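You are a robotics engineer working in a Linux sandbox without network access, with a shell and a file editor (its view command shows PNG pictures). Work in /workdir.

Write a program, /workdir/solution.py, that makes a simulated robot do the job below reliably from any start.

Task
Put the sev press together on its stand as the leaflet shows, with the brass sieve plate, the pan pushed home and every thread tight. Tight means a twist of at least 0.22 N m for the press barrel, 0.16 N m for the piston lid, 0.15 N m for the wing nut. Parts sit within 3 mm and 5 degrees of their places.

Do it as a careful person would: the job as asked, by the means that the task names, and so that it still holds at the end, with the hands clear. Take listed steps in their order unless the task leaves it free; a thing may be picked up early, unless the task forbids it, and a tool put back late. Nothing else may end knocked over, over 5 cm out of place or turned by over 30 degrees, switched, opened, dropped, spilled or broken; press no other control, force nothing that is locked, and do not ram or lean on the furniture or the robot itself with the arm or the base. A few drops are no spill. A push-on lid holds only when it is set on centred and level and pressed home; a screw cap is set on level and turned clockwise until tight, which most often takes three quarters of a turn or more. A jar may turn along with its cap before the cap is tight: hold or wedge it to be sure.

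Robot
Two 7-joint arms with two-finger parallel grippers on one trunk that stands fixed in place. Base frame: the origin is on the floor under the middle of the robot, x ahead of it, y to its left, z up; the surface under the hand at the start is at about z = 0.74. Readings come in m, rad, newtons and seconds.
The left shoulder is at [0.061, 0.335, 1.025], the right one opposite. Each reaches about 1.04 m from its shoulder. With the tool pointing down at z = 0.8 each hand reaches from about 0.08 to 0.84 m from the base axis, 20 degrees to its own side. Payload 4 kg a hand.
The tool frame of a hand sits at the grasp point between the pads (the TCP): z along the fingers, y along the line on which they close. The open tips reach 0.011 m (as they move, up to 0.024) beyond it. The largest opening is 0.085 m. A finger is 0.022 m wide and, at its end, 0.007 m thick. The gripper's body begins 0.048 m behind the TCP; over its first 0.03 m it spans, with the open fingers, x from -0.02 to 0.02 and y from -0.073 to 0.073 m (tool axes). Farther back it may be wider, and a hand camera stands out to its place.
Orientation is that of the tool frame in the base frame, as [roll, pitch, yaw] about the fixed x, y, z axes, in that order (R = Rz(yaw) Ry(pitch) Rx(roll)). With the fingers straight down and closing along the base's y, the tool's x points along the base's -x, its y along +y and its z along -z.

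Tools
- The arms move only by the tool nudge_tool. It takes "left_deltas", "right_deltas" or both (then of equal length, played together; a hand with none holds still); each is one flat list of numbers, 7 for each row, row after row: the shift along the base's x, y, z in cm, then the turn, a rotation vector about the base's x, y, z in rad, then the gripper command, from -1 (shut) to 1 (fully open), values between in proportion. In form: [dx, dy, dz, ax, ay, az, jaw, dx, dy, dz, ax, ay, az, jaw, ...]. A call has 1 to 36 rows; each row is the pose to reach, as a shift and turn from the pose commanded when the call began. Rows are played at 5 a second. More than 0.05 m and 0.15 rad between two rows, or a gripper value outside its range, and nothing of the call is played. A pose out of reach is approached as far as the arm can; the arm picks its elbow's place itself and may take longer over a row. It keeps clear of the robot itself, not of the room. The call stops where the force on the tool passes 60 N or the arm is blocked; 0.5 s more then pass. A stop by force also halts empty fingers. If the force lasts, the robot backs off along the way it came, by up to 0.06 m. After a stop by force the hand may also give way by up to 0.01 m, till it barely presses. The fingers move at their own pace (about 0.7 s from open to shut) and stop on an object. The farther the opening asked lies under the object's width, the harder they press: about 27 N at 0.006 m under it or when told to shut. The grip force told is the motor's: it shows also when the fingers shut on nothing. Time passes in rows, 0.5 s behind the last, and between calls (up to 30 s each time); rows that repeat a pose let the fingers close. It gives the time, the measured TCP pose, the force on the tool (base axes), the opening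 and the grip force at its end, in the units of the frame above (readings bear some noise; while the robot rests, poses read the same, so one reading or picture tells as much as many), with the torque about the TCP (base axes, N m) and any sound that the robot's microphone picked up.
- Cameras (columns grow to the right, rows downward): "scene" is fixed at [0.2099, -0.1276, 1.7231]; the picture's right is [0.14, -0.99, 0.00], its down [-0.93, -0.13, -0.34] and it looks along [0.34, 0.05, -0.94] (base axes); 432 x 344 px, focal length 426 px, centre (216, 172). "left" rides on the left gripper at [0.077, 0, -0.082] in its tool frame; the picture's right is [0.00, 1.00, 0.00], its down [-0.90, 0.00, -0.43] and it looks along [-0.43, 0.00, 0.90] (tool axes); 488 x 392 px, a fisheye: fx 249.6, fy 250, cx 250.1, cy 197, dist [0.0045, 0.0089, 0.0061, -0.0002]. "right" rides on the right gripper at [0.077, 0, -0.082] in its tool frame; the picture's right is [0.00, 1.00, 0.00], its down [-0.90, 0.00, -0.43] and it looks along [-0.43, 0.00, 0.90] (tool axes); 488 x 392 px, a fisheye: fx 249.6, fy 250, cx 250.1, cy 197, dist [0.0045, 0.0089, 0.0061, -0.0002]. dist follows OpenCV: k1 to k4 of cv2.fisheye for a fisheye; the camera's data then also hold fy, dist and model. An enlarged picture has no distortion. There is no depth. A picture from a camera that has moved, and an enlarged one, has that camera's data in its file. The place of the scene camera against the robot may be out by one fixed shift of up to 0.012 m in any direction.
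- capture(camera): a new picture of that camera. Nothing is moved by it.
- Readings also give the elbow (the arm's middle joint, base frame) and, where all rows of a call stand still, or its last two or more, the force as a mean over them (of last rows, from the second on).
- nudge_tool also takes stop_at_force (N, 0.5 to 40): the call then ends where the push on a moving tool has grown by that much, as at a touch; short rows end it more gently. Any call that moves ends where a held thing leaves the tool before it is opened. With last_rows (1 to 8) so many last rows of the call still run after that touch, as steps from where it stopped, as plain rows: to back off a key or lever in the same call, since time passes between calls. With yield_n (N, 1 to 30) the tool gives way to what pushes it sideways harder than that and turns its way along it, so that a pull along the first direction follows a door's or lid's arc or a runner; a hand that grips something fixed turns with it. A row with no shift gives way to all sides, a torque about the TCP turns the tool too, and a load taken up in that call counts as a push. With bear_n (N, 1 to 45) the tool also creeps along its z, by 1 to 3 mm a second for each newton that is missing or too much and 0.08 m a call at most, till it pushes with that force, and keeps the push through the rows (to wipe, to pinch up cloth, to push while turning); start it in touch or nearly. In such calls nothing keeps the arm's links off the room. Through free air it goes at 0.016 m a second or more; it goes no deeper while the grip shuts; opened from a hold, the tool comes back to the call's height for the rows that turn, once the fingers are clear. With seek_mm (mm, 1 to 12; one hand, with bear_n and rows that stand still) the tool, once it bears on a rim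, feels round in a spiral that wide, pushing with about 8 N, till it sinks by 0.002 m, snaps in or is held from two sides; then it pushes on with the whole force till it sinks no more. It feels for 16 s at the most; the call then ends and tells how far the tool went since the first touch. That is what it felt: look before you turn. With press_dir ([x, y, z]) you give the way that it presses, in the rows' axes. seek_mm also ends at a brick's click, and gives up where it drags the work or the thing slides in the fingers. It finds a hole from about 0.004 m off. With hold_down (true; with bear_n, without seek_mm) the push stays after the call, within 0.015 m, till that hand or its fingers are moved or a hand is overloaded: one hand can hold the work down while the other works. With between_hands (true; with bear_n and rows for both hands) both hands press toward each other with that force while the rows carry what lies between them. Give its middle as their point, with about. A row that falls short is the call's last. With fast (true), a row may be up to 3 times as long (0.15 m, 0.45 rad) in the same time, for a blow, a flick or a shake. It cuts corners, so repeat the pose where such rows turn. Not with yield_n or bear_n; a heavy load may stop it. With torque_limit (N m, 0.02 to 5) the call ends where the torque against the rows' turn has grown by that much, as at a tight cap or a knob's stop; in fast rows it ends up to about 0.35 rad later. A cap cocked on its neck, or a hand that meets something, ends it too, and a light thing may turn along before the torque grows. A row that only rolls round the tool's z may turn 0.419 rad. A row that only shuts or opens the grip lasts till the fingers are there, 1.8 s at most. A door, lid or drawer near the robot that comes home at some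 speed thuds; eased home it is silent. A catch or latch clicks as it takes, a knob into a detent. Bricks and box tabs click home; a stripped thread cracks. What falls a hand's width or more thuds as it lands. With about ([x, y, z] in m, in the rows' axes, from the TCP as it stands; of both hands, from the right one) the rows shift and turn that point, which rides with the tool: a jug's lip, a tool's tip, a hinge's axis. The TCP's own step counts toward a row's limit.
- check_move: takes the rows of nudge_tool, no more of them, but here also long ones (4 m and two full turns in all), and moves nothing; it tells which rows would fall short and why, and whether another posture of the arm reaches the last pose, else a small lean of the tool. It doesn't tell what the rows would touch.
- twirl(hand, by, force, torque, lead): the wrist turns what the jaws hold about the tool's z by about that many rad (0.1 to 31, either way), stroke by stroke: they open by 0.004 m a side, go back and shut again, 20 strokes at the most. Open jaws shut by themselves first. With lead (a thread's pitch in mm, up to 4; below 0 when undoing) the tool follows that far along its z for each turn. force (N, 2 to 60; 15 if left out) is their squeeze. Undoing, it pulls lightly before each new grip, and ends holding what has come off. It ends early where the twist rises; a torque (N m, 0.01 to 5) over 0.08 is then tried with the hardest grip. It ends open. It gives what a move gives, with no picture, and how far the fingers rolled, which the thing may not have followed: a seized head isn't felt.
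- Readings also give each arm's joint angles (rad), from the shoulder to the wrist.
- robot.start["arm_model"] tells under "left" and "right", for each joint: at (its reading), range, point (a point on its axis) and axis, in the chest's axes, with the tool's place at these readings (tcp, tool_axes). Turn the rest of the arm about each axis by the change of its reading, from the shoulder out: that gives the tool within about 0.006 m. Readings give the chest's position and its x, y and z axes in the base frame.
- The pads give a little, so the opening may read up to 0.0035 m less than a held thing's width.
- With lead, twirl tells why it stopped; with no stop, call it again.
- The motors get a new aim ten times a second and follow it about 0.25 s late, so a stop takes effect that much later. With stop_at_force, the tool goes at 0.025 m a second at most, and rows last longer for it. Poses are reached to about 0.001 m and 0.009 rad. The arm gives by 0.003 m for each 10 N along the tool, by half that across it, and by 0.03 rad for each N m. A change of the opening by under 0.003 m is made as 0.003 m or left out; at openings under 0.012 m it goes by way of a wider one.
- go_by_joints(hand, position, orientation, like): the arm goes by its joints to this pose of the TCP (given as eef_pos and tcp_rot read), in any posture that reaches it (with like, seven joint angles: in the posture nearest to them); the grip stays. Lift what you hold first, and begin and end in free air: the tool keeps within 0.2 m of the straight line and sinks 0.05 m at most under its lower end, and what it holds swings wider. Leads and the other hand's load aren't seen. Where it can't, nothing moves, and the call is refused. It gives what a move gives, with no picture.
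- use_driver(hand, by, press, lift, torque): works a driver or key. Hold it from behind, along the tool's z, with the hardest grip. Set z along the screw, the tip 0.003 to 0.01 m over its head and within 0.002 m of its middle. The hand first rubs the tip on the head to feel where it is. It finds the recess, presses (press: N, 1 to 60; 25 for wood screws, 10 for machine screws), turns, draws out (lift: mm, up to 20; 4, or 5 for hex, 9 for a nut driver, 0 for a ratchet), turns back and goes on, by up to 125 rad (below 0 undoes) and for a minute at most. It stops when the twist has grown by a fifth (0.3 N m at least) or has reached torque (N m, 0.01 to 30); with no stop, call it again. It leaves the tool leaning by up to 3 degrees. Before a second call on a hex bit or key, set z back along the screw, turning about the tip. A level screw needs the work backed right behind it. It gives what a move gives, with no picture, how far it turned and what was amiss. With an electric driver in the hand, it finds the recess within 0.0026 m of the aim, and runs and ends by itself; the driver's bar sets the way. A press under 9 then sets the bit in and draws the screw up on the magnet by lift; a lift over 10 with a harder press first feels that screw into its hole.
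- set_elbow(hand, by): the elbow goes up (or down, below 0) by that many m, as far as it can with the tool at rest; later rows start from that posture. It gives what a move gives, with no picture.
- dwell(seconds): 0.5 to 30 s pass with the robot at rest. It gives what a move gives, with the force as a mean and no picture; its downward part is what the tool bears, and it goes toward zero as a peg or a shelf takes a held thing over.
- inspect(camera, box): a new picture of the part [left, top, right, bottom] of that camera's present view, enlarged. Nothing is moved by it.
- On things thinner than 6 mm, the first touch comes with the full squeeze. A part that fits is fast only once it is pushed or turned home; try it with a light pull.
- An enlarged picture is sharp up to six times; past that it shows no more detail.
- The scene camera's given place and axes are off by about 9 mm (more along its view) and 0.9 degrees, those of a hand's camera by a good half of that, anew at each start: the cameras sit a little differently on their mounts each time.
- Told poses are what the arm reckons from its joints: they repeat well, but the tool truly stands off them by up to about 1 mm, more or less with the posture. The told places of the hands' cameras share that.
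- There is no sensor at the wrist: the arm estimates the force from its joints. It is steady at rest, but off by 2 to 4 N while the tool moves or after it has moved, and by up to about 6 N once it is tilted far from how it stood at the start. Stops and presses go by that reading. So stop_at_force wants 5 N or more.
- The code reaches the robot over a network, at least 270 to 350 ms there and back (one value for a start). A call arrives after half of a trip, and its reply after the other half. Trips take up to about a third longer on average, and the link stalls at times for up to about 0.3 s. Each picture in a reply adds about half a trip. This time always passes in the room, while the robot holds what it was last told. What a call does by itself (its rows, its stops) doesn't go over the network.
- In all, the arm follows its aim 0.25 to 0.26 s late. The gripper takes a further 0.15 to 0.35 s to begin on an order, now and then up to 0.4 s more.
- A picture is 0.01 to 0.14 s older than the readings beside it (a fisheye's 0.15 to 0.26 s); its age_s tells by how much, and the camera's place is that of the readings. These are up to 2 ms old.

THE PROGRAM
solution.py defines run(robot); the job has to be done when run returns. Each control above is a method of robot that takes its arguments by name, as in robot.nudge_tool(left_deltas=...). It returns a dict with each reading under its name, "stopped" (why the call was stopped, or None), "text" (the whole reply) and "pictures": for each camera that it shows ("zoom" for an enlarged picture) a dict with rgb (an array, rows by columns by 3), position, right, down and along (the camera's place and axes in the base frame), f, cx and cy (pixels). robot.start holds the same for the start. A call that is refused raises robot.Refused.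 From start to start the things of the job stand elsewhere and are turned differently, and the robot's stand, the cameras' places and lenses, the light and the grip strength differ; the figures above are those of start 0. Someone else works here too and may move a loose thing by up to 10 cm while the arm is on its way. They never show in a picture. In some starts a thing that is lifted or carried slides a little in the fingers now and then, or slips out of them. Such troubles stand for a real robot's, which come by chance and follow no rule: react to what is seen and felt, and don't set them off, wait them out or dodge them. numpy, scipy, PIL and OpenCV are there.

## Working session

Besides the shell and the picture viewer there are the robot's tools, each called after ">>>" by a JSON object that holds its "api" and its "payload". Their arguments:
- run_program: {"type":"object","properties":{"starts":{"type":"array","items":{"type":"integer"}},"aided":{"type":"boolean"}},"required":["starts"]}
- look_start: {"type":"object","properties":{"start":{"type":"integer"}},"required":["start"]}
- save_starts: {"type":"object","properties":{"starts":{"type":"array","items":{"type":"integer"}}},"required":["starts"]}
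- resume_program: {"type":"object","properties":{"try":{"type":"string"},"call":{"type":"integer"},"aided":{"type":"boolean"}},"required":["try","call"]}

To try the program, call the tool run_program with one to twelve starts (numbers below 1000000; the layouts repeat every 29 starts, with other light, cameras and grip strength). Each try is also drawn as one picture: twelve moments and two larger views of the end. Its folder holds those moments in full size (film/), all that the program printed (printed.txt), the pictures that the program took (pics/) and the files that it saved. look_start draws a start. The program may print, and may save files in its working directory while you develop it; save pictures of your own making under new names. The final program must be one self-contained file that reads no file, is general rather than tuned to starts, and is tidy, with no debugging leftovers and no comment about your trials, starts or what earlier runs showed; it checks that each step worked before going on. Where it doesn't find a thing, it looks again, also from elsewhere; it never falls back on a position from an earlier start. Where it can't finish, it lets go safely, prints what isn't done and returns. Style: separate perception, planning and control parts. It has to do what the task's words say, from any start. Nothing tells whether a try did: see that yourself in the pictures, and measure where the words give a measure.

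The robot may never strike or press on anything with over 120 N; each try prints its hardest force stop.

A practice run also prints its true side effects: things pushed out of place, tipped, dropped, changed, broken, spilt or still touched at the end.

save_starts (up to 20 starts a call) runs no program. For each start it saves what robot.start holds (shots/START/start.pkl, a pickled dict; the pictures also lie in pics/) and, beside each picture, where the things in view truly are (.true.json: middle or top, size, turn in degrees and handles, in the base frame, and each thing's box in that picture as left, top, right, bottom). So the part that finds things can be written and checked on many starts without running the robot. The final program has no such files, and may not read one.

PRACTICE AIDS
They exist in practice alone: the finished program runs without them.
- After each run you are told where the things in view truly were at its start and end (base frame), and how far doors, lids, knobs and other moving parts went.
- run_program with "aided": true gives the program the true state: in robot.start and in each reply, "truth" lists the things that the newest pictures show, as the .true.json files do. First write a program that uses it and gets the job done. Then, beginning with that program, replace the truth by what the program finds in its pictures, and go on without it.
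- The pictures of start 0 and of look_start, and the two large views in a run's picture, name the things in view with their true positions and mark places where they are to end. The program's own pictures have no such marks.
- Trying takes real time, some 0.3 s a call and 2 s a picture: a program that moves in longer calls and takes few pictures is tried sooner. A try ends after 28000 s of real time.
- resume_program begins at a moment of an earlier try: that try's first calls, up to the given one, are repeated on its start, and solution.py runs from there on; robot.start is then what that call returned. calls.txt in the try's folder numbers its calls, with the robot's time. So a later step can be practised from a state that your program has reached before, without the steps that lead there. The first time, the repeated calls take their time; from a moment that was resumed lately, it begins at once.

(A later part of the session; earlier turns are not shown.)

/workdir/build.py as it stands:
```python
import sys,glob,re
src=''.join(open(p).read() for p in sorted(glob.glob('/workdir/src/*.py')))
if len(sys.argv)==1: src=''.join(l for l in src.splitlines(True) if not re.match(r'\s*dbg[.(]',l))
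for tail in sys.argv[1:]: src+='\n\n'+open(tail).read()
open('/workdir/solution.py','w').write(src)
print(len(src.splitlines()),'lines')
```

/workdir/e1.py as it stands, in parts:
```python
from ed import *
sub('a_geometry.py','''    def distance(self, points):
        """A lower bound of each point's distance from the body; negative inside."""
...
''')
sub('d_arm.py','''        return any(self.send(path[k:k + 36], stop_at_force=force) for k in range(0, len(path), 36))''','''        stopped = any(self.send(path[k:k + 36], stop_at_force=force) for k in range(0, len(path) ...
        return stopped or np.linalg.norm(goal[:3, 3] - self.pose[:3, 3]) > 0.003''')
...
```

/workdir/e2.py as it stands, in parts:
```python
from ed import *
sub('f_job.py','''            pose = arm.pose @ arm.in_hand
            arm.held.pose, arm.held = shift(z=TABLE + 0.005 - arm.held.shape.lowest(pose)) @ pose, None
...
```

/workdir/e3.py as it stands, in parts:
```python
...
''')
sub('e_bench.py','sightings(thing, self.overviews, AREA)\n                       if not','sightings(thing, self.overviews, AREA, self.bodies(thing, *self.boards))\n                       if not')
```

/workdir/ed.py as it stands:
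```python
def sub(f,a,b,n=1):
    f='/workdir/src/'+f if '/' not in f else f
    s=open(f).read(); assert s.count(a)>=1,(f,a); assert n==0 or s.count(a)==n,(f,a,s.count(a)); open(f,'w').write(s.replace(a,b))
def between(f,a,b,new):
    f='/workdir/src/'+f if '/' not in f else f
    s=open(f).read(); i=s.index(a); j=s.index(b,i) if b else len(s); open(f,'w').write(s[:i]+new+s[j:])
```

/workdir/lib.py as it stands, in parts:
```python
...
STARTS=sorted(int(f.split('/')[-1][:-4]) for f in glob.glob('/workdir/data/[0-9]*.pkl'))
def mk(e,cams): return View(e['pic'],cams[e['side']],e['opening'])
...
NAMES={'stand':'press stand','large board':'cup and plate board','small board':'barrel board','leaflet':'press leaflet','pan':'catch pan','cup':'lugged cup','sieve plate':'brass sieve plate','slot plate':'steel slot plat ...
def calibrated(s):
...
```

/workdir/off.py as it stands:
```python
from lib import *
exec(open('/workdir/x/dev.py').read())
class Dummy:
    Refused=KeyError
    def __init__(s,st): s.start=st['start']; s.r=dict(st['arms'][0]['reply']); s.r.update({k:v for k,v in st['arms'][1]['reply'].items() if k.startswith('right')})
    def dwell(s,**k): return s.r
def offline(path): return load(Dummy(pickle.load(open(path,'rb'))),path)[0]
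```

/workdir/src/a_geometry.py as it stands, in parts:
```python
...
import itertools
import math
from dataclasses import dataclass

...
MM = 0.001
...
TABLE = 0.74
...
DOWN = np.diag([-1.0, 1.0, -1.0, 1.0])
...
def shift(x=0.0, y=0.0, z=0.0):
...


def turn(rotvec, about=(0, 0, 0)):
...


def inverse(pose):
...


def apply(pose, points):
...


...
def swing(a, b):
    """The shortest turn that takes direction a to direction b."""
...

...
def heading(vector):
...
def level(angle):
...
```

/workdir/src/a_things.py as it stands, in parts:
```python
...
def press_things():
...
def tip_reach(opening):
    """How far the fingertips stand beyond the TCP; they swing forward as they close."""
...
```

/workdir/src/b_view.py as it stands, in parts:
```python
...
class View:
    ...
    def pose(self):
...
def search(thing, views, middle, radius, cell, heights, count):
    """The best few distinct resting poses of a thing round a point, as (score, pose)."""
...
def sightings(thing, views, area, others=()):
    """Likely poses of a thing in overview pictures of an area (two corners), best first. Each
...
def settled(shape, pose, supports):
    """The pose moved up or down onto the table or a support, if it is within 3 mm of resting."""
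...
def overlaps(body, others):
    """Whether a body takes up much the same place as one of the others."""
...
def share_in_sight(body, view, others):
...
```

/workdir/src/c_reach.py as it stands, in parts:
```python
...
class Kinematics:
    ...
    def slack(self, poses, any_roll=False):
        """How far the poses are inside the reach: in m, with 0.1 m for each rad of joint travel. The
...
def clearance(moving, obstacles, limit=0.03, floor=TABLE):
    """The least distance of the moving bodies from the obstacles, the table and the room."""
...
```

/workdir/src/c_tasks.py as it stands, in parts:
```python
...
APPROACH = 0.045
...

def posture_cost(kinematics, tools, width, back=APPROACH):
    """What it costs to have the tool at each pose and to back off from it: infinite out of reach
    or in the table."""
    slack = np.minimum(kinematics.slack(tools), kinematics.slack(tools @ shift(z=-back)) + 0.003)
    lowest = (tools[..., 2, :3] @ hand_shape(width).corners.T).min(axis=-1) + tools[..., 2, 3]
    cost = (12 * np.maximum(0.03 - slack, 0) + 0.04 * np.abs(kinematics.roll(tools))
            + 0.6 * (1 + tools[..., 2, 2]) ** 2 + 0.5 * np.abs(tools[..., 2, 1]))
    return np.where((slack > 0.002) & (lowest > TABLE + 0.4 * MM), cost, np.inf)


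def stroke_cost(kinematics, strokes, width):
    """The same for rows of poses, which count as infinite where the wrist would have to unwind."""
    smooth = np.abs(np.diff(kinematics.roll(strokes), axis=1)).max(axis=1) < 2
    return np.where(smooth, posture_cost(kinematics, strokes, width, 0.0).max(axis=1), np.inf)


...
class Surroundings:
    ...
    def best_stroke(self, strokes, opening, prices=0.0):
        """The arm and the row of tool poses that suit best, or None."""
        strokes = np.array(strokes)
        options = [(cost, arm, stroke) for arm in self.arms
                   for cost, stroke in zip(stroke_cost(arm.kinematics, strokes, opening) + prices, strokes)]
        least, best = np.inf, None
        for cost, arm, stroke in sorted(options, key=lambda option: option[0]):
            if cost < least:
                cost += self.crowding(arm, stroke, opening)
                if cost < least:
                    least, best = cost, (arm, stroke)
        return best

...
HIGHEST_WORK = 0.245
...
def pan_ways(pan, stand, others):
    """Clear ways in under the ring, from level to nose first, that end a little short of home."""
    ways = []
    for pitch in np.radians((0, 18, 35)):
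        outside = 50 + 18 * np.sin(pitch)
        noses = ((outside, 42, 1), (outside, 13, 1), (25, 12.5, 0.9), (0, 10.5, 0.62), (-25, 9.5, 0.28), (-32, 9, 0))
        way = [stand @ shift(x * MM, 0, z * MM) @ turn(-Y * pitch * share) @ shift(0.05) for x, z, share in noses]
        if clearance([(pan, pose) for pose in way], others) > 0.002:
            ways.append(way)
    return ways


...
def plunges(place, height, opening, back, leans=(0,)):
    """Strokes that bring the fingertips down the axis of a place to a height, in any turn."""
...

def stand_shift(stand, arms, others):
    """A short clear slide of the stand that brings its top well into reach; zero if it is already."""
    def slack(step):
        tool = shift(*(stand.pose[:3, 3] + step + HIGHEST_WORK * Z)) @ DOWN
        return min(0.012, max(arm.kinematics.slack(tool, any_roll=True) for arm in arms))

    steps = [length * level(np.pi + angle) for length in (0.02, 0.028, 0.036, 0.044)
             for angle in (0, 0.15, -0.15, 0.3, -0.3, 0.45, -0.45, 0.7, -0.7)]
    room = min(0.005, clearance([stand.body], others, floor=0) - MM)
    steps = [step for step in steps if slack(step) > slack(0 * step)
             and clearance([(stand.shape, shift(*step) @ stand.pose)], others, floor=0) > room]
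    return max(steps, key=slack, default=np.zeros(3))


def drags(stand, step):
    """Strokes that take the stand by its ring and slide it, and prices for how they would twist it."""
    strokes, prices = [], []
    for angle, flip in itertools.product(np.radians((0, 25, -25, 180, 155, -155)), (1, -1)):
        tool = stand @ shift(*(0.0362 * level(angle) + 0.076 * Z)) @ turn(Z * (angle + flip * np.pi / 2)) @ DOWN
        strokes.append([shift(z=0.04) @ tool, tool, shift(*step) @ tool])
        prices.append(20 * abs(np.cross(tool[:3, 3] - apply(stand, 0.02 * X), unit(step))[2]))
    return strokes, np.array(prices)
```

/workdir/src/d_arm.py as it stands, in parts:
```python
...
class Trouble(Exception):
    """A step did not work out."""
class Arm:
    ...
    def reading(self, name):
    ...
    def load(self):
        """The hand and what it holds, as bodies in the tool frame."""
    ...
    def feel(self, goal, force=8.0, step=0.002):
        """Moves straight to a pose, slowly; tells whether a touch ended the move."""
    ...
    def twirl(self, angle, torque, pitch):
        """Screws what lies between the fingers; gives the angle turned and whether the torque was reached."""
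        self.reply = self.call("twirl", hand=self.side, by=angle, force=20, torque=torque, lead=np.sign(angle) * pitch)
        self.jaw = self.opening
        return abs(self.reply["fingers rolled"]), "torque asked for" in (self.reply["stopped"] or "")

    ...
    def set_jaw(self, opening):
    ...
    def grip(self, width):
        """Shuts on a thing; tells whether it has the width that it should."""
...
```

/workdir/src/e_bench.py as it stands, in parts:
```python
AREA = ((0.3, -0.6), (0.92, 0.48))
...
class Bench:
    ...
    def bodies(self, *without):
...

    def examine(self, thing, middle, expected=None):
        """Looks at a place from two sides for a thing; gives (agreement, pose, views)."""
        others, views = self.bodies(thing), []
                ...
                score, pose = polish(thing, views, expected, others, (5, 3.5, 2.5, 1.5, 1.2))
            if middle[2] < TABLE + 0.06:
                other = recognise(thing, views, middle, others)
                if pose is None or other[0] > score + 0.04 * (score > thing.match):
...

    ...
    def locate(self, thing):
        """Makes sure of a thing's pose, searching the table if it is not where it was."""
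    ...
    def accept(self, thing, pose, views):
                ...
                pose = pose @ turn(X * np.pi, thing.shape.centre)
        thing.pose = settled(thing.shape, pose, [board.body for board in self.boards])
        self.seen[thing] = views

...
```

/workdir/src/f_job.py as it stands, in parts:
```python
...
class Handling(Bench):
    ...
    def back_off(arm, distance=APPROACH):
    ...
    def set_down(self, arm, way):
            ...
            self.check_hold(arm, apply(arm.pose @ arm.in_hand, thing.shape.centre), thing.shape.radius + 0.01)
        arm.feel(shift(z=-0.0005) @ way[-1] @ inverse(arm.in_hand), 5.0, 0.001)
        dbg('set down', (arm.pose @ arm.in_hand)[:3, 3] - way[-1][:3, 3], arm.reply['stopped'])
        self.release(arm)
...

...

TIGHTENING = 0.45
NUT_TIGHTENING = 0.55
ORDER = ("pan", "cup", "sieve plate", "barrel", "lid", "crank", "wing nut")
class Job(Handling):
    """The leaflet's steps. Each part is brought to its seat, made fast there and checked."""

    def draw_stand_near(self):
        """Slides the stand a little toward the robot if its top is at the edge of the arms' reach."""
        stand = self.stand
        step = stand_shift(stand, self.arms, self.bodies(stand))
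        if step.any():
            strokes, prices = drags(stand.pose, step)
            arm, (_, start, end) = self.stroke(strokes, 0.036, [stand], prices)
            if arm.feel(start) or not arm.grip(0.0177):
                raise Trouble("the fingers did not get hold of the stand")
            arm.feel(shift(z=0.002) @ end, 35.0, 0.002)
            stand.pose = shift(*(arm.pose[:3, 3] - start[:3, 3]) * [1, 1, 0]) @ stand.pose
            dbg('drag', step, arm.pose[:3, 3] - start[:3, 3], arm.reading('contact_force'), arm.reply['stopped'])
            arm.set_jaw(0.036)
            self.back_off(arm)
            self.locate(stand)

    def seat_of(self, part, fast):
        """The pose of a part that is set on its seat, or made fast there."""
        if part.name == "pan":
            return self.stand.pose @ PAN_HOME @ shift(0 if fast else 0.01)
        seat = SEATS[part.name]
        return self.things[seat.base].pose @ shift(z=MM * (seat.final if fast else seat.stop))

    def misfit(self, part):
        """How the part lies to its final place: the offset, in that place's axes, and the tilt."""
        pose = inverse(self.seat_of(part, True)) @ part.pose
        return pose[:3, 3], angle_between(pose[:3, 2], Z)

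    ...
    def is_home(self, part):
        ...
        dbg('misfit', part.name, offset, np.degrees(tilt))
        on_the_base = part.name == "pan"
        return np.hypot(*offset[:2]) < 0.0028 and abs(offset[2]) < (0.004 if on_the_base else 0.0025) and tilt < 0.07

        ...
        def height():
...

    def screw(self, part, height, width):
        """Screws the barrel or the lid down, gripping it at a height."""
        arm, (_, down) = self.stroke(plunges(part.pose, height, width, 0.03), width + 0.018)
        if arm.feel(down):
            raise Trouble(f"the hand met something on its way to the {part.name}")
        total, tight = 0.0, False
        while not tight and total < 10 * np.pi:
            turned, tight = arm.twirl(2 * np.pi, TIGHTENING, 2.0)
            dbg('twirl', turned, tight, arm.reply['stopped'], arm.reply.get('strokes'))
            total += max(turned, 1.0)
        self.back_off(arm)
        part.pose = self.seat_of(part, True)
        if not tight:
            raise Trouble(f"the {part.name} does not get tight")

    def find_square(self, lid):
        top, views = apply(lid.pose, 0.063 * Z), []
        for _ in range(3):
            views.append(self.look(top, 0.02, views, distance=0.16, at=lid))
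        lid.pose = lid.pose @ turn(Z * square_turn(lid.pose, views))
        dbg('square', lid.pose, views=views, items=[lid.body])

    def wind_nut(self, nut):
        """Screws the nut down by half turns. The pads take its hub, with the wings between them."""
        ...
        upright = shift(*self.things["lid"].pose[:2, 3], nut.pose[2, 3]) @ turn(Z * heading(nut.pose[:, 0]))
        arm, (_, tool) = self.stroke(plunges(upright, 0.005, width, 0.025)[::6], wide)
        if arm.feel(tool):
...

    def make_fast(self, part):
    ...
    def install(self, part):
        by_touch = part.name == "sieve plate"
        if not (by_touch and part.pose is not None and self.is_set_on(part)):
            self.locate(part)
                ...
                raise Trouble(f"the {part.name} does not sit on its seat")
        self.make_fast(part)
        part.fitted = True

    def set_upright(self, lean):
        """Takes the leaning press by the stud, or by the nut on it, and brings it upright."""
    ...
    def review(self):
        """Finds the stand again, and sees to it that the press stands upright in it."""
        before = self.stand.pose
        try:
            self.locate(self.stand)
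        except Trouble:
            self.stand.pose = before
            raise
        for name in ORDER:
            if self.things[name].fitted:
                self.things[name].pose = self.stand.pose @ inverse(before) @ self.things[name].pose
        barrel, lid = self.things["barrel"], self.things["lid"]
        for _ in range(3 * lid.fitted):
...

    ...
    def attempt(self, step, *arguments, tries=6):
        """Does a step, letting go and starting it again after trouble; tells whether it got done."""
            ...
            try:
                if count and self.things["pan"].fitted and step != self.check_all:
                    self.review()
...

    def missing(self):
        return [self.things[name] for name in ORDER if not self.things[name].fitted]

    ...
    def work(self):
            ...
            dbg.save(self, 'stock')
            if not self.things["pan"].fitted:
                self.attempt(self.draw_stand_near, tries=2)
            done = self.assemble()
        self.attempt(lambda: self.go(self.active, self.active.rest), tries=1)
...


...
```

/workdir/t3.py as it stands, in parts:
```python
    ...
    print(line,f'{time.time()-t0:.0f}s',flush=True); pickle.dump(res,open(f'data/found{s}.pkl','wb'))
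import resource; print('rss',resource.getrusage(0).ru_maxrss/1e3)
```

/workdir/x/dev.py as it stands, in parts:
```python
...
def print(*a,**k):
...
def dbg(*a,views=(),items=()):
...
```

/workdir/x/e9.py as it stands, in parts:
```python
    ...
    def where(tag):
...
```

```bash
cd /workdir && sed -n 20,60p lib.py; cat > t14.py <<'E'
from lib import *
things=press_things()
for s in map(int,sys.argv[1:]) if sys.argv[1:] else STARTS:
    d,cams,sp=calibrated(s); sv=[mk(e,cams) for e in d['views'] if e['tag']=='survey']; line=f'{s}:'; t0=time.time()
    res=pickle.load(open(f'data/found{s}.pkl','rb')); others=[(things[0].shape,sp),(things[3].shape,res['leaflet'])]; taken=others[1:]
    for th in things[4:]:
        tr=d['truth'].get(NAMES[th.name])
        gs=[g for g in sightings(th,sv,AREA,others) if not overlaps((th.shape,g),taken)]
        r=[k for k,g in enumerate(gs) if np.linalg.norm((apply(g,th.shape.centre)-tr['centre'])[:2])<.016]
        line+=f" {th.name.split()[0]} {r[0] if r else 'X'}/{len(gs)};"
        others.append((th.shape,res[th.name])); taken=taken+others[-1:]
    print(line,f'{time.time()-t0:.0f}s',flush=True)
E
ls data/found*.pkl | wc -l; (timeout 560 python t14.py 0 2 4 6 7 8 13 > o1.txt 2>&1 &) ; timeout 560 python t14.py 17 18 19 20 21 23 25; sleep 15; cat o1.txt
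```

```text
STARTS=sorted(int(f.split('/')[-1][:-4]) for f in glob.glob('/workdir/data/[0-9]*.pkl'))
def mk(e,cams): return View(e['pic'],cams[e['side']],e['opening'])
def cams_for(d):
    cams={s:Camera() for s in('left','right')}
    for s in cams: cams[s].balance([e for e in d['views'] if e['tag']=='survey' and e['side']==s][0]['pic']['rgb'])
    for e in d['views']: cams[e['side']].compare(e['pic'],e['tool'])
    return cams
def shares(v):
    im=np.zeros(v.rgb.shape,np.float32)
    for m,c in ((BRASS,(1,1,0)),(GREEN,(0,1,0)),(RED,(1,0,0)),(WOOD,(.2,.2,.9)),(STEEL,(.3,.3,.3))): im+=v.share(m)[...,None]*np.float32(c)
    return (np.clip(im,0,1)*255).astype(np.uint8)
NAMES={'stand':'press stand','large board':'cup and plate board','small board':'barrel board','leaflet':'press leaflet','pan':'catch pan','cup':'lugged cup','sieve plate':'brass sieve plate','slot plate':'steel slot plate','barrel':'press barrel','lid':'piston lid','crank':'crank','wing nut':'wing nut'}
def calibrated(s):
    d=data(s); cams=cams_for(d); cal=pickle.load(open('/workdir/data/cal.pkl','rb'))[s]
    for k in cams: cams[k].offset=cal[0][k]
    return d,cams,cal[1]
14
17: pan 0/137; cup 0/30; sieve 0/17; slot 0/122; barrel 1/30; crank 0/7; lid 0/22; wing 0/3; 40s
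18: pan 0/150; cup 0/31; sieve 0/14; slot 0/135; barrel 0/26; crank 0/6; lid 0/18; wing 0/3; 38s
19: pan 0/150; cup 0/32; sieve 0/20; slot 0/125; barrel 1/26; crank 0/5; lid 0/21; wing 0/2; 33s
20: pan 0/151; cup 0/35; sieve 0/29; slot 0/132; barrel 0/25; crank 0/7; lid 0/26; wing 0/2; 34s
21: pan 0/172; cup 0/31; sieve 0/13; slot 0/147; barrel 0/27; crank 0/8; lid 0/17; wing 0/4; 34s
23: pan 0/158; cup 0/43; sieve 0/13; slot 0/125; barrel 1/28; crank 0/4; lid 2/22; wing 0/1; 37s
25: pan 0/172; cup 0/31; sieve 0/18; slot 0/159; barrel 0/26; crank 0/9; lid 0/20; wing 0/1; 38s
0: pan 0/159; cup 0/35; sieve 0/20; slot 0/148; barrel 1/33; crank 0/4; lid 0/27; wing 0/1; 42s
2: pan 0/158; cup 0/40; sieve 0/25; slot 0/134; barrel 1/32; crank 0/5; lid X/29; wing 0/4; 41s
4: pan 0/149; cup 0/38; sieve 0/22; slot 0/119; barrel 1/27; crank 0/8; lid X/35; wing 0/3; 39s
6: pan 0/151; cup 0/41; sieve 0/24; slot 0/135; barrel 0/38; crank 0/7; lid 0/33; wing X/5; 41s
7: pan 0/172; cup 0/36; sieve 0/18; slot 0/148; barrel 0/30; crank 0/9; lid 0/25; wing 0/2; 40s
8: pan 0/158; cup 0/32; sieve 0/17; slot 0/130; barrel 1/25; crank 0/8; lid 1/23; wing 0/2; 36s
```

```bash
cd /workdir && cat > t15.py <<'E'
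from lib import *
things=press_things()
for s,name in ((2,'lid'),(4,'lid'),(6,'wing nut')):
    d,cams,sp=calibrated(s); sv=[mk(e,cams) for e in d['views'] if e['tag']=='survey']
    res=pickle.load(open(f'data/found{s}.pkl','rb')); th=[t for t in things if t.name==name][0]
    others=[(things[0].shape,sp)]+[(t.shape,res[t.name]) for t in things[3:things.index(th)]]
    tr=d['truth'].get(NAMES[th.name]); print(s,name,tr['centre'],tr['tilt'],apply(res[name],th.shape.centre),[round(share_in_sight((th.shape,res[name]),v,others),2) for v in sv])
    for o in (others,()):
        print([(int(np.linalg.norm((apply(g,th.shape.centre)-tr['centre'])[:2])*1e3),overlaps((th.shape,g),others[1:])) for g in sightings(th,sv,AREA,o)[:7]])
E
python t15.py; cat o1.txt | tail -1
```

```text
2 lid [0.81, -0.252, 0.779] 90 [ 0.80985222 -0.25182666  0.77911109] [np.float64(0.0), np.float64(0.0), np.float64(1.0), np.float64(0.52)]
[(614, True), (32, False), (607, False), (189, True), (568, False), (55, False), (225, True)]
[(614, True), (32, False), (607, False), (189, True), (568, False), (55, False), (467, False)]
4 lid [0.768, -0.226, 0.759] 115 [ 0.76943504 -0.22504872  0.75999293] [np.float64(0.0), np.float64(0.37), np.float64(1.0), np.float64(0.87)]
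[(509, True), (451, False), (23, False), (216, True), (17, False), (197, False), (270, False)]
[(509, True), (451, False), (23, False), (216, True), (17, False), (197, False), (270, False)]
6 wing nut [0.499, -0.26, 0.749] 84 [ 0.49885776 -0.26001825  0.74821442] [np.float64(0.83), np.float64(1.0), np.float64(1.0), np.float64(0.0)]
[(544, True), (510, True), (562, True), (477, True), (20, False), (19, False), (508, False)]
[(544, True), (510, True), (277, True), (214, True), (179, True), (137, True), (562, True)]
13: pan 0/158; cup 0/33; sieve 0/18; slot 0/123; barrel 1/28; crank 0/6; lid 0/28; wing 0/1; 37s
```

```bash
cd /workdir && python - <<'E'
import sys; sys.argv=['x']
from off import *
job=offline('runs/042_start11/328.pkl'); arm=job.active; lid=job.things['lid']
p=inverse(lid.pose)@arm.pose@shift(z=.045+tip_reach(.0594)); print(arm.side,p,arm.opening,arm.kinematics.slack([arm.pose,arm.pose@shift(z=.045)]),arm.reading('joint angles'))
E
sed -n 318,345p runs/042_start11/calls.txt | tr '\n' ';'; grep -B2 -A3 "shut on nothing" runs/042_start{2,4,6,7,9,12}/log.txt | cut -c1-150
```

```text
right [[ 0.808  -0.5891  0.0116 -0.001 ]
 [-0.5892 -0.808   0.0081 -0.0009]
 [ 0.0046 -0.0134 -0.9999  0.0291]
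 [ 0.      0.      0.      1.    ]] 0.0312 [0.0042 0.0041] [ 0.602  0.995  0.394  0.555 -0.314  1.62  -2.548]
318 933.8 s nudge_tool;319 938.6 s nudge_tool;320 942.4 s nudge_tool;321 976.1 s twirl;322 1009.8 s twirl;323 1043.8 s twirl;324 1061.5 s twirl;325 1105.2 s twirl;326 1140.2 s twirl;327 1176.1 s twirl;328 1178.1 s nudge_tool;329 1180.2 s nudge_tool;330 1183.1 s nudge_tool;331 1183.5 s inspect;332 1188.2 s nudge_tool;333 1191.5 s nudge_tool;334 1191.8 s inspect;335 1194.0 s nudge_tool;336 1194.4 s inspect;337 1197.9 s nudge_tool;338 1198.2 s inspect;339 1200.4 s nudge_tool;340 1203.2 s nudge_tool;341 1207.1 s nudge_tool;342 1219.9 s twirl;343 1222.0 s nudge_tool;344 1224.8 s nudge_tool;345 1225.1 s inspect;runs/042_start2/log.txt-470 twirl 6.28 False 4
runs/042_start2/log.txt-471 twirl 6.28 False 4
runs/042_start2/log.txt:472 twirl 4.82 False the grip shut on nothing 3
runs/042_start2/log.txt-473 twirl 1.40 True the twist at the wrist rose to the torque asked for 3
runs/042_start2/log.txt-480 examine lid 0.46 at[653  40 902] tilt0 yaw-113 err[ 0  0 -2] T0,-30 d[-1.5 -0.8 -1.1] 0.2deg
runs/042_start2/log.txt-480 misfit lid [ 1.1 -1.1 -1.1] 0.22
```

```bash
cd /workdir && cat > e4.py <<'E'
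from ed import *
# reach
sub('c_tasks.py','''def posture_cost(kinematics, tools, width, back=APPROACH):''','''def posture_cost(kinematics, tools, width, back=APPROACH, least_slack=0.002):''')
sub('c_tasks.py','np.where((slack > 0.002) &','np.where((slack > least_slack) &')
sub('c_tasks.py','''def stroke_cost(kinematics, strokes, width):''','''def stroke_cost(kinematics, strokes, width, least_slack=0.002):''')
sub('c_tasks.py','posture_cost(kinematics, strokes, width, 0.0).max','posture_cost(kinematics, strokes, width, 0.0, least_slack).max')
sub('c_tasks.py','''        options = [(cost, arm, stroke) for arm in self.arms
                   for cost, stroke in zip(stroke_cost(arm.kinematics, strokes, opening) + prices, strokes)]''','''        options = [(cost, arm, stroke) for arm in self.arms
                   for cost, stroke in zip(stroke_cost(arm.kinematics, strokes, opening, -0.003) + prices, strokes)]''')
sub('c_tasks.py','noses = ((outside, 42, 1), (outside, 13, 1),','noses = ((outside, 82, 1), (outside, 13, 1),')
between('c_tasks.py','def stand_shift','def drags','''def stand_shift(stand, arms, others, enough):
    """A short clear slide of the stand that brings its top well into reach; zero if there is
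    enough slack already."""
    def slack(step):
        tool = shift(*(stand.pose[:3, 3] + step + HIGHEST_WORK * Z)) @ DOWN
        return min(0.012, max(arm.kinematics.slack(tool, any_roll=True) for arm in arms))

    stay = np.zeros(3)
    steps = [length * level(np.pi + angle) for length in (0.02, 0.03, 0.04, 0.049)
             for angle in (0, 0.15, -0.15, 0.3, -0.3, 0.45, -0.45, 0.7, -0.7, 1.0, -1.0)]
    room = min(0.005, clearance([stand.body], others, floor=0) - MM)
    steps = [step for step in steps if slack(stay) < min(enough, slack(step))
             and clearance([(stand.shape, shift(*step) @ stand.pose)], others, floor=0) > room]
    return max(steps, key=slack, default=stay)


''')
# bench
sub('e_bench.py','''            if middle[2] < TABLE + 0.06:
''','''            if middle[2] < TABLE + 0.06 and not (score > 0.8 * thing.match and self.is_under_ring(pose)):
''')
sub('e_bench.py','''    def examine(self''','''    def is_under_ring(self, pose):
        return self.stand.pose is not None and np.linalg.norm((pose - self.stand.pose)[:2, 3]) < 0.035

    def examine(self''')
sub('e_bench.py','''        thing.pose = settled(thing.shape''','''        if not thing.lift:
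            pose = turn(swing(pose[:3, 2], Z), apply(pose, thing.shape.centre)) @ pose
        thing.pose = settled(thing.shape''')
# arm
sub('d_arm.py','''        return abs(self.reply["fingers rolled"]), "torque asked for" in (self.reply["stopped"] or "")''','''        reason = self.reply["stopped"] or ""
        slipped_at = re.search(r"too hard.* ([\\d.]+) N m", reason)
        tight = "torque asked for" in reason or bool(slipped_at) and float(slipped_at[1]) > 0.8 * torque
        return abs(self.reply["fingers rolled"]), tight''')
sub('d_arm.py','gives the angle turned and whether the torque was reached."""','gives the angle turned and whether it is tight."""')
sub('a_geometry.py','import math\n','import re\n')
# job
between('f_job.py','    def screw','    def find_square','''    def screw(self, part, height, width):
        """Screws the barrel or the lid down, gripping it at a height. The hand creeps up as it
        works, so it is set back on that height for each turn."""
        arm, (_, down) = self.stroke(plunges(part.pose, height, width, 0.03), width + 0.018)
        travel = max(self.misfit(part)[0][2], 0.0)
        total, tight = 0.0, False
        while not tight and total < 10 * np.pi:
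            roll = turn(Z * heading((inverse(down) @ arm.pose)[:, 0]))
            tool = down @ shift(z=min(travel, THREAD_PITCH * total / (2 * np.pi))) @ roll
            dbg('creep', apply(inverse(tool), arm.pose[:3, 3]), arm.opening)
            if arm.opening < width + 0.004:
                arm.set_jaw(width + 0.012)
            if arm.feel(tool) and arm.pose[2, 3] > tool[2, 3] + 0.004:
                raise Trouble(f"the hand met something on its way to the {part.name}")
            turned, tight = arm.twirl(2 * np.pi, TIGHTENING, THREAD_PITCH / MM)
            dbg('twirl', turned, tight, arm.reply['stopped'], arm.reply.get('strokes'))
            total += max(turned, 2.0)
        self.back_off(arm)
        part.pose = self.seat_of(part, True)
        if not tight:
            raise Trouble(f"the {part.name} does not get tight")

''')
sub('f_job.py','TIGHTENING = 0.45\nNUT','THREAD_PITCH = 0.002\nTIGHTENING = 0.45\nNUT')
sub('f_job.py','plunges(upright, 0.005, width, 0.025)','plunges(upright, 0.005, width, 0.015)')
sub('f_job.py','''        arm.feel(shift(z=-0.0005) @ way[-1] @ inverse(arm.in_hand), 5.0, 0.001)
''','''        goal = shift(z=-0.0005) @ way[-1] @ inverse(arm.in_hand)
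        for force in (5.0, 7.0):
            if arm.gripping and arm.pose[2, 3] > goal[2, 3] + 0.003:
                arm.feel(goal, force, 0.001)
''')
between('f_job.py','    def draw_stand_near','    def seat_of','''    def draw_stand_near(self):
        """Slides the stand a little toward the robot if its top is at the edge of the arms' reach;
        farther only if it is beyond."""
        stand = self.stand
        self.review()
        for _ in range(4):
            step = stand_shift(stand, self.arms, self.bodies(stand, *self.fitted()), -0.001 if self.drawn else 0.012)
            if not step.any():
                return
            strokes, prices = drags(stand.pose, step)
            arm, (_, start, end) = self.stroke(strokes, 0.036, [stand, *self.fitted()], prices)
            if arm.feel(start) or not arm.grip(0.0177):
                raise Trouble("the fingers did not get hold of the stand")
            self.drawn = True
            arm.feel(shift(z=0.002) @ end, 35.0, 0.002)
            self.move_press(shift(*(arm.pose[:3, 3] - start[:3, 3]) * [1, 1, 0]))
            dbg('drag', step, arm.pose[:3, 3] - start[:3, 3], arm.reading('contact_force'), arm.reply['stopped'])
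            arm.set_jaw(0.036)
            self.back_off(arm)
            self.review()

    def move_press(self, motion):
        """Notes that the stand has moved, with all that is fitted on it."""
        for thing in (self.stand, *self.fitted()):
            thing.pose = motion @ thing.pose

''')
sub('f_job.py','''made fast there and checked."""
''','''made fast there and checked."""

    drawn = False
''')
between('f_job.py','        before = self.stand.pose\n','        barrel, lid =','''        before = self.stand.pose
        try:
            self.locate(self.stand)
            motion = self.stand.pose @ inverse(before)
        finally:
            self.stand.pose = before
        self.move_press(motion)
''')
sub('f_job.py','''                if count and self.things["pan"].fitted and step != self.check_all:''','''                if count and step == self.install and self.things["cup"].fitted:''')
sub('f_job.py','''        by_touch = part.name == "sieve plate"
''','''        if part.name in ("pan", "cup"):
            self.attempt(self.draw_stand_near, tries=2)
        by_touch = part.name == "sieve plate"
''')
sub('f_job.py','''            if not self.things["pan"].fitted:
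                self.attempt(self.draw_stand_near, tries=2)
''','')
sub('f_job.py','''    def missing(self):''','''    def fitted(self):
        return [self.things[name] for name in ORDER if self.things[name].fitted]

    def missing(self):''')
sub('f_job.py','''        self.make_fast(part)
        part.fitted = True
''','''        self.make_fast(part)
        part.pose = shift(*(self.seat_of(part, True) - part.pose)[:3, 3] / 2) @ part.pose
        part.fitted = True
''')
sub('f_job.py','''        on_the_base = part.name == "pan"
        return np.hypot(*offset[:2]) < 0.0028 and abs(offset[2]) < (0.004 if on_the_base else 0.0025) and tilt < 0.07''','''        across, along = (0.0028, 0.004) if part.name == "pan" else (0.0035, 0.0025)
        return np.hypot(*offset[:2]) < across and abs(offset[2]) < along and tilt < 0.07''')
E
python e4.py && grep -n "math\." src/*.py; python build.py x/dev.py && cat t5.py
```

```text
src/b_view.py:123:        gain = 2.5 * math.hypot(blur, 1.0) / 8 / light
2459 lines
from lib import *
class A:
    def __init__(s,st,side):
        s.side=side; s.kinematics=Kinematics(st['arm_model'][side],st['chest position']); s.rest=shift(.42,.38*s.kinematics.outward,1.06)@turn(Z*np.pi)@DOWN
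T0=press_things()
for s in map(int,sys.argv[1:]):
    d,cams,sp=calibrated(s); T={t.name:t for t in T0}; res=pickle.load(open(f'data/found{s}.pkl','rb'))
    st=pickle.load(open(f'shots/{s}/start.pkl','rb')); arms=[A(st,k) for k in('left','right')]
    for k,t in T.items():
        t.pose=res.get(k); t.fitted=False
    T['stand'].pose=sp
    vs=[mk(x,cams) for x in d['views'] if x['tag']=='press barrel']
    if knurl_balance(T['barrel'].pose,vs)<0: T['barrel'].pose=T['barrel'].pose@turn(X*np.pi,T['barrel'].shape.centre)
    for k in('large board','small board'):
        tr=d['truth'][NAMES[k]]; T[k].pose=shift(*tr['centre'][:2],TABLE)@turn(Z*np.radians(tr['yaw']+90))
    for k in PINCHES: T[k].pose=settled(T[k].shape,T[k].pose,[T[b].body for b in('large board','small board')])
    def room(*w):
        isf=lambda t:t.fitted or 'board' in t.name or t.name=='stand'
        return Surroundings(arms,[t.body for t in T.values() if isf(t) and t not in w],[t.body for t in T.values() if t not in w and not isf(t)])
    stand=T['stand']; others=[t.body for t in T.values() if t is not stand]
    step=stand_shift(stand,arms,others); line=f'{s} shift {(step*1e3).round()}'
    if step.any():
        k,p=drags(stand.pose,step); b=room(stand).best_stroke(k,.036,p); line+=f' drag {b is not None}'; stand.pose=shift(*step)@stand.pose
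    line+=f" slack {max(a.kinematics.slack(shift(*stand.pose[:3,3]+HIGHEST_WORK*Z)@DOWN,True) for a in arms)*1e3:.0f}"
    line+=f" push {room(T['pan']).best_stroke(pushes(stand.pose@PAN_HOME),0) is not None}"
    for n in ['pan','cup','sieve plate','barrel','lid','crank','wing nut']:
        th=T[n]
        ways=pan_ways(th.shape,stand.pose,[t.body for t in T.values() if t not in(th,stand)]) if n=='pan' else ways_down(SEATS[n],T[SEATS[n].base].pose)
        line+=f' | {n.split()[-1]}:'
        for it in range(4):
            t0=time.time(); pl=Planner(th,room(th),ways); m,stops=pl.next_move()
            if m is None:
                line+=f' NONE seat{int(bool(pl.seat_in_reach()))}'; m=pl.move(th.pose,ASIDE); stops=-1
                if m is None or not pl.seat_in_reach(): line+=' STUCK'; break
            lean=lambda p:np.degrees(np.arccos(-(p@m.grasp.tool)[2,2]))
            line+=f' [{stops}{m.arm.side[0]} c{m.cost:.1f} {lean(m.source):.0f}>{lean(m.way[0]):.0f} w{m.grasp.width*1e3:.0f}'+(f' {time.time()-t0:.0f}s' if time.time()-t0>3 else '')+']'
            if not stops: break
            th.pose=rested(th.shape,m.way[-1])
            if stops<0:
                r=min(th.rests,key=lambda r:abs(r[0][2,2]-th.pose[2,2])+abs(r[0][2,1]-th.pose[2,1])*(th.folds==1))[0]; th.pose=shift(*th.centre[:2],TABLE)@r
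        th.pose=stand.pose@PAN_HOME if n=='pan' else T[SEATS[n].base].pose@shift(z=SEATS[n].final*MM)@turn(Z*np.radians(SEATS[n].turns[0])); th.fitted=True
    print(line,flush=True)
```

```bash
cd /workdir && python - <<'E'
from ed import *
sub('a_geometry.py','import re\n','import math\nimport re\n')
E
sed -i 's/stand_shift(stand,arms,others)/stand_shift(stand,arms,others,.012)*.88/' t5.py; python build.py x/dev.py; (timeout 500 python t5.py 0 2 4 6 7 8 13 > o1.txt 2>&1 &) ; timeout 500 python t5.py 17 18 19 20 21 23 25 | cut -c1-330; sleep 20; cut -c1-330 o1.txt
```

```text
2460 lines
17 shift [-26.   0.   0.] drag True slack 14 push True | pan: [0l c1.2 15>23 w3] | cup: [0l c0.2 0>0 w58] | plate: [0l c0.3 12>12 w49] | barrel: [2r c0.3 25>25 w50] [1r c0.3 45>45 w50] [0l c0.1 0>0 w50] | lid: [1r c0.7 47>45 w59] [0l c0.3 0>0 w59] | crank: [0r c1.6 15>15 w20] | nut: [1r c2.1 8>54 w35] [0l c0.8 15>15 w36]
18 shift [-18.   0.   0.] drag True slack 20 push True | pan: [0l c0.8 0>35 w3] | cup: [0l c0.3 0>0 w58] | plate: [0r c0.3 12>12 w49] | barrel: [1r c0.3 45>45 w50] [0r c0.1 0>0 w50] | lid: [2r c0.2 0>0 w59] [1l c0.6 45>45 w59] [0r c0.3 0>0 w59] | crank: [0l c1.1 26>15 w20] | nut: [1r c1.9 0>64 w35] [0r c0.4 0>0 w36]
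19 shift [-18.   0.   0.] drag True slack 14 push True | pan: [1l c0.3 0>0 w3] [0r c0.6 0>0 w3] | cup: [0r c0.2 0>0 w58] | plate: [0r c0.3 12>12 w49] | barrel: [1r c0.3 23>55 w50] [0r c0.1 0>0 w50] | lid: [1r c0.9 52>45 w59] [0r c0.3 0>0 w59] | crank: [0r c0.9 0>0 w20] | nut: NONE seat1 [-1r c1.8 17>17 w15] [1l c2.0 0>64 w35] [0
20 shift [0. 0. 0.] slack 44 push True | pan: [0l c0.5 0>0 w3] | cup: [0l c0.2 0>0 w58] | plate: [0l c0.2 0>0 w49] | barrel: [2r c0.3 25>25 w50] [1r c0.3 45>45 w50] [0l c0.1 0>0 w50] | lid: [1r c0.5 45>45 w59] [0l c0.2 0>0 w59] | crank: [2l c1.3 12>0 w17] [1r c1.2 35>55 w17] [0l c0.4 0>0 w20] | nut: NONE seat1 [-1r c2.3 17>17 w2
21 shift [-43.  -6.   0.] drag True slack 5 push True | pan: NONE seat0 STUCK | cup: [0r c0.5 17>0 w58] | plate: [0l c0.3 12>12 w49] | barrel: [1r c1.3 29>65 w50] [0r c0.1 0>0 w50] | lid: [1r c0.7 47>45 w59] [0r c0.4 0>0 w59] | crank: [0r c0.6 15>15 w20] | nut: [2r c1.5 0>0 w35 7s] [1l c2.0 0>64 w35] [0l c0.5 15>15 w36]
23 shift [0. 0. 0.] slack 45 push True | pan: [0l c0.5 0>0 w3] | cup: [0l c0.3 0>0 w58] | plate: [0l c0.2 0>0 w49] | barrel: [1r c0.9 45>45 w50] [0l c0.1 0>0 w50] | lid: NONE seat1 [-1r c2.2 17>17 w20 4s] [2r c0.3 0>25 w59] [1l c1.4 45>55 w59] [0l c0.2 0>0 w59] | crank: [0r c0.3 12>0 w20] | nut: [0l c0.5 17>0 w36]
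25 shift [-43.   0.   0.] drag True slack 9 push True | pan: [0l c0.9 15>15 w3] | cup: [0l c0.4 15>15 w58] | plate: [0l c0.3 12>12 w49] | barrel: [1r c0.6 38>55 w50] [0r c0.1 0>0 w50] | lid: [1r c0.9 52>45 w59] [0r c0.3 0>0 w59] | crank: [0r c0.8 14>0 w20] | nut: [1r c2.0 0>64 w35] [0l c0.7 15>15 w36]
0 shift [0. 0. 0.] slack 39 push True | pan: [0l c0.5 1>0 w3] | cup: [0r c0.2 0>0 w58] | plate: [0l c0.2 0>0 w49] | barrel: [1r c0.4 45>45 w50] [0r c0.1 0>0 w50] | lid: [1r c0.5 45>45 w59] [0r c0.2 0>0 w59] | crank: [0r c1.0 0>0 w20] | nut: [2r c1.3 0>0 w35 7s] [1l c2.0 0>64 w35] [0r c0.2 0>0 w36]
2 shift [-18.   0.   0.] drag True slack 14 push True | pan: [0l c0.7 0>0 w3] | cup: [0l c0.2 0>0 w58] | plate: [0l c0.2 0>0 w49] | barrel: [1r c0.5 35>55 w50] [0l c0.1 0>0 w50] | lid: [2r c0.5 29>25 w59] [1r c0.6 45>45 w59] [0l c0.3 0>0 w59] | crank: NONE seat1 [-1r c1.1 17>17 w12 4s] [1l c1.1 25>65 w17] [0r c1.3 15>15 w20] | n
4 shift [0. 0. 0.] slack 15 push True | pan: [0l c1.1 15>23 w3] | cup: [0l c0.3 0>0 w58] | plate: [0l c0.2 0>0 w49] | barrel: [1r c0.3 45>45 w50] [0l c0.1 0>0 w50] | lid: [2r c0.4 29>0 w59] [1l c1.0 38>55 w59] [0l c0.2 0>0 w59] | crank: [0r c0.6 15>15 w20] | nut: NONE seat1 [-1r c1.3 17>17 w12] [1l c2.0 0>64 w35] [0l c0.5 15>15 
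6 shift [0. 0. 0.] slack 60 push True | pan: [0l c0.6 0>0 w3] | cup: [0l c0.3 0>0 w58] | plate: [0l c0.2 0>0 w49] | barrel: [1l c0.5 47>45 w50] [0r c0.1 0>0 w50] | lid: [0r c0.2 0>0 w59] | crank: [0l c0.3 11>0 w20] | nut: NONE seat1 [-1r c1.4 17>17 w15] [1l c2.0 0>64 w35] [0r c0.6 15>15 w36]
7 shift [-41. -13.   0.] drag True slack 8 push True | pan: NONE seat0 STUCK | cup: [0l c0.4 15>15 w58] | plate: [0r c0.3 12>12 w49] | barrel: [1r c0.3 45>45 w50] [0r c0.1 0>0 w50] | lid: [2r c0.2 0>0 w59] [1l c0.6 45>45 w59] [0r c0.4 0>0 w59] | crank: [0r c0.4 5>15 w20] | nut: [2r c1.4 0>0 w35 7s] [1l c2.0 0>64 w35] [0l c0.5 15
8 shift [0. 0. 0.] slack 33 push True | pan: [0l c0.5 0>0 w3] | cup: [0r c0.4 1>15 w58] | plate: [0r c0.3 12>12 w49] | barrel: [1r c2.8 38>65 w50] [0r c0.1 0>0 w50] | lid: [1r c0.5 45>45 w59] [0r c0.2 0>0 w59] | crank: [0r c0.3 0>0 w20] | nut: [1r c1.9 0>64 w35] [0l c0.6 15>15 w36]
/workdir/t5.py:35: RuntimeWarning: invalid value encountered in arccos
  lean=lambda p:np.degrees(np.arccos(-(p@m.grasp.tool)[2,2]))
13 shift [-18.   0.   0.] drag True slack 24 push True | pan: [0l c0.5 0>0 w3] | cup: [0l c0.2 0>0 w58] | plate: [0l c0.2 0>0 w49] | barrel: [0r c0.2 0>0 w50] | lid: [1l c0.4 55>35 w59] [0l c0.2 0>0 w59] | crank: [1r c0.5 35>35 w17] [0l c0.4 0>0 w20] | nut: NONE seat1 [-1l c1.3 nan>nan w37 5s] [1l c1.9 0>64 w35] [0l c0.3 0>0 w36
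```

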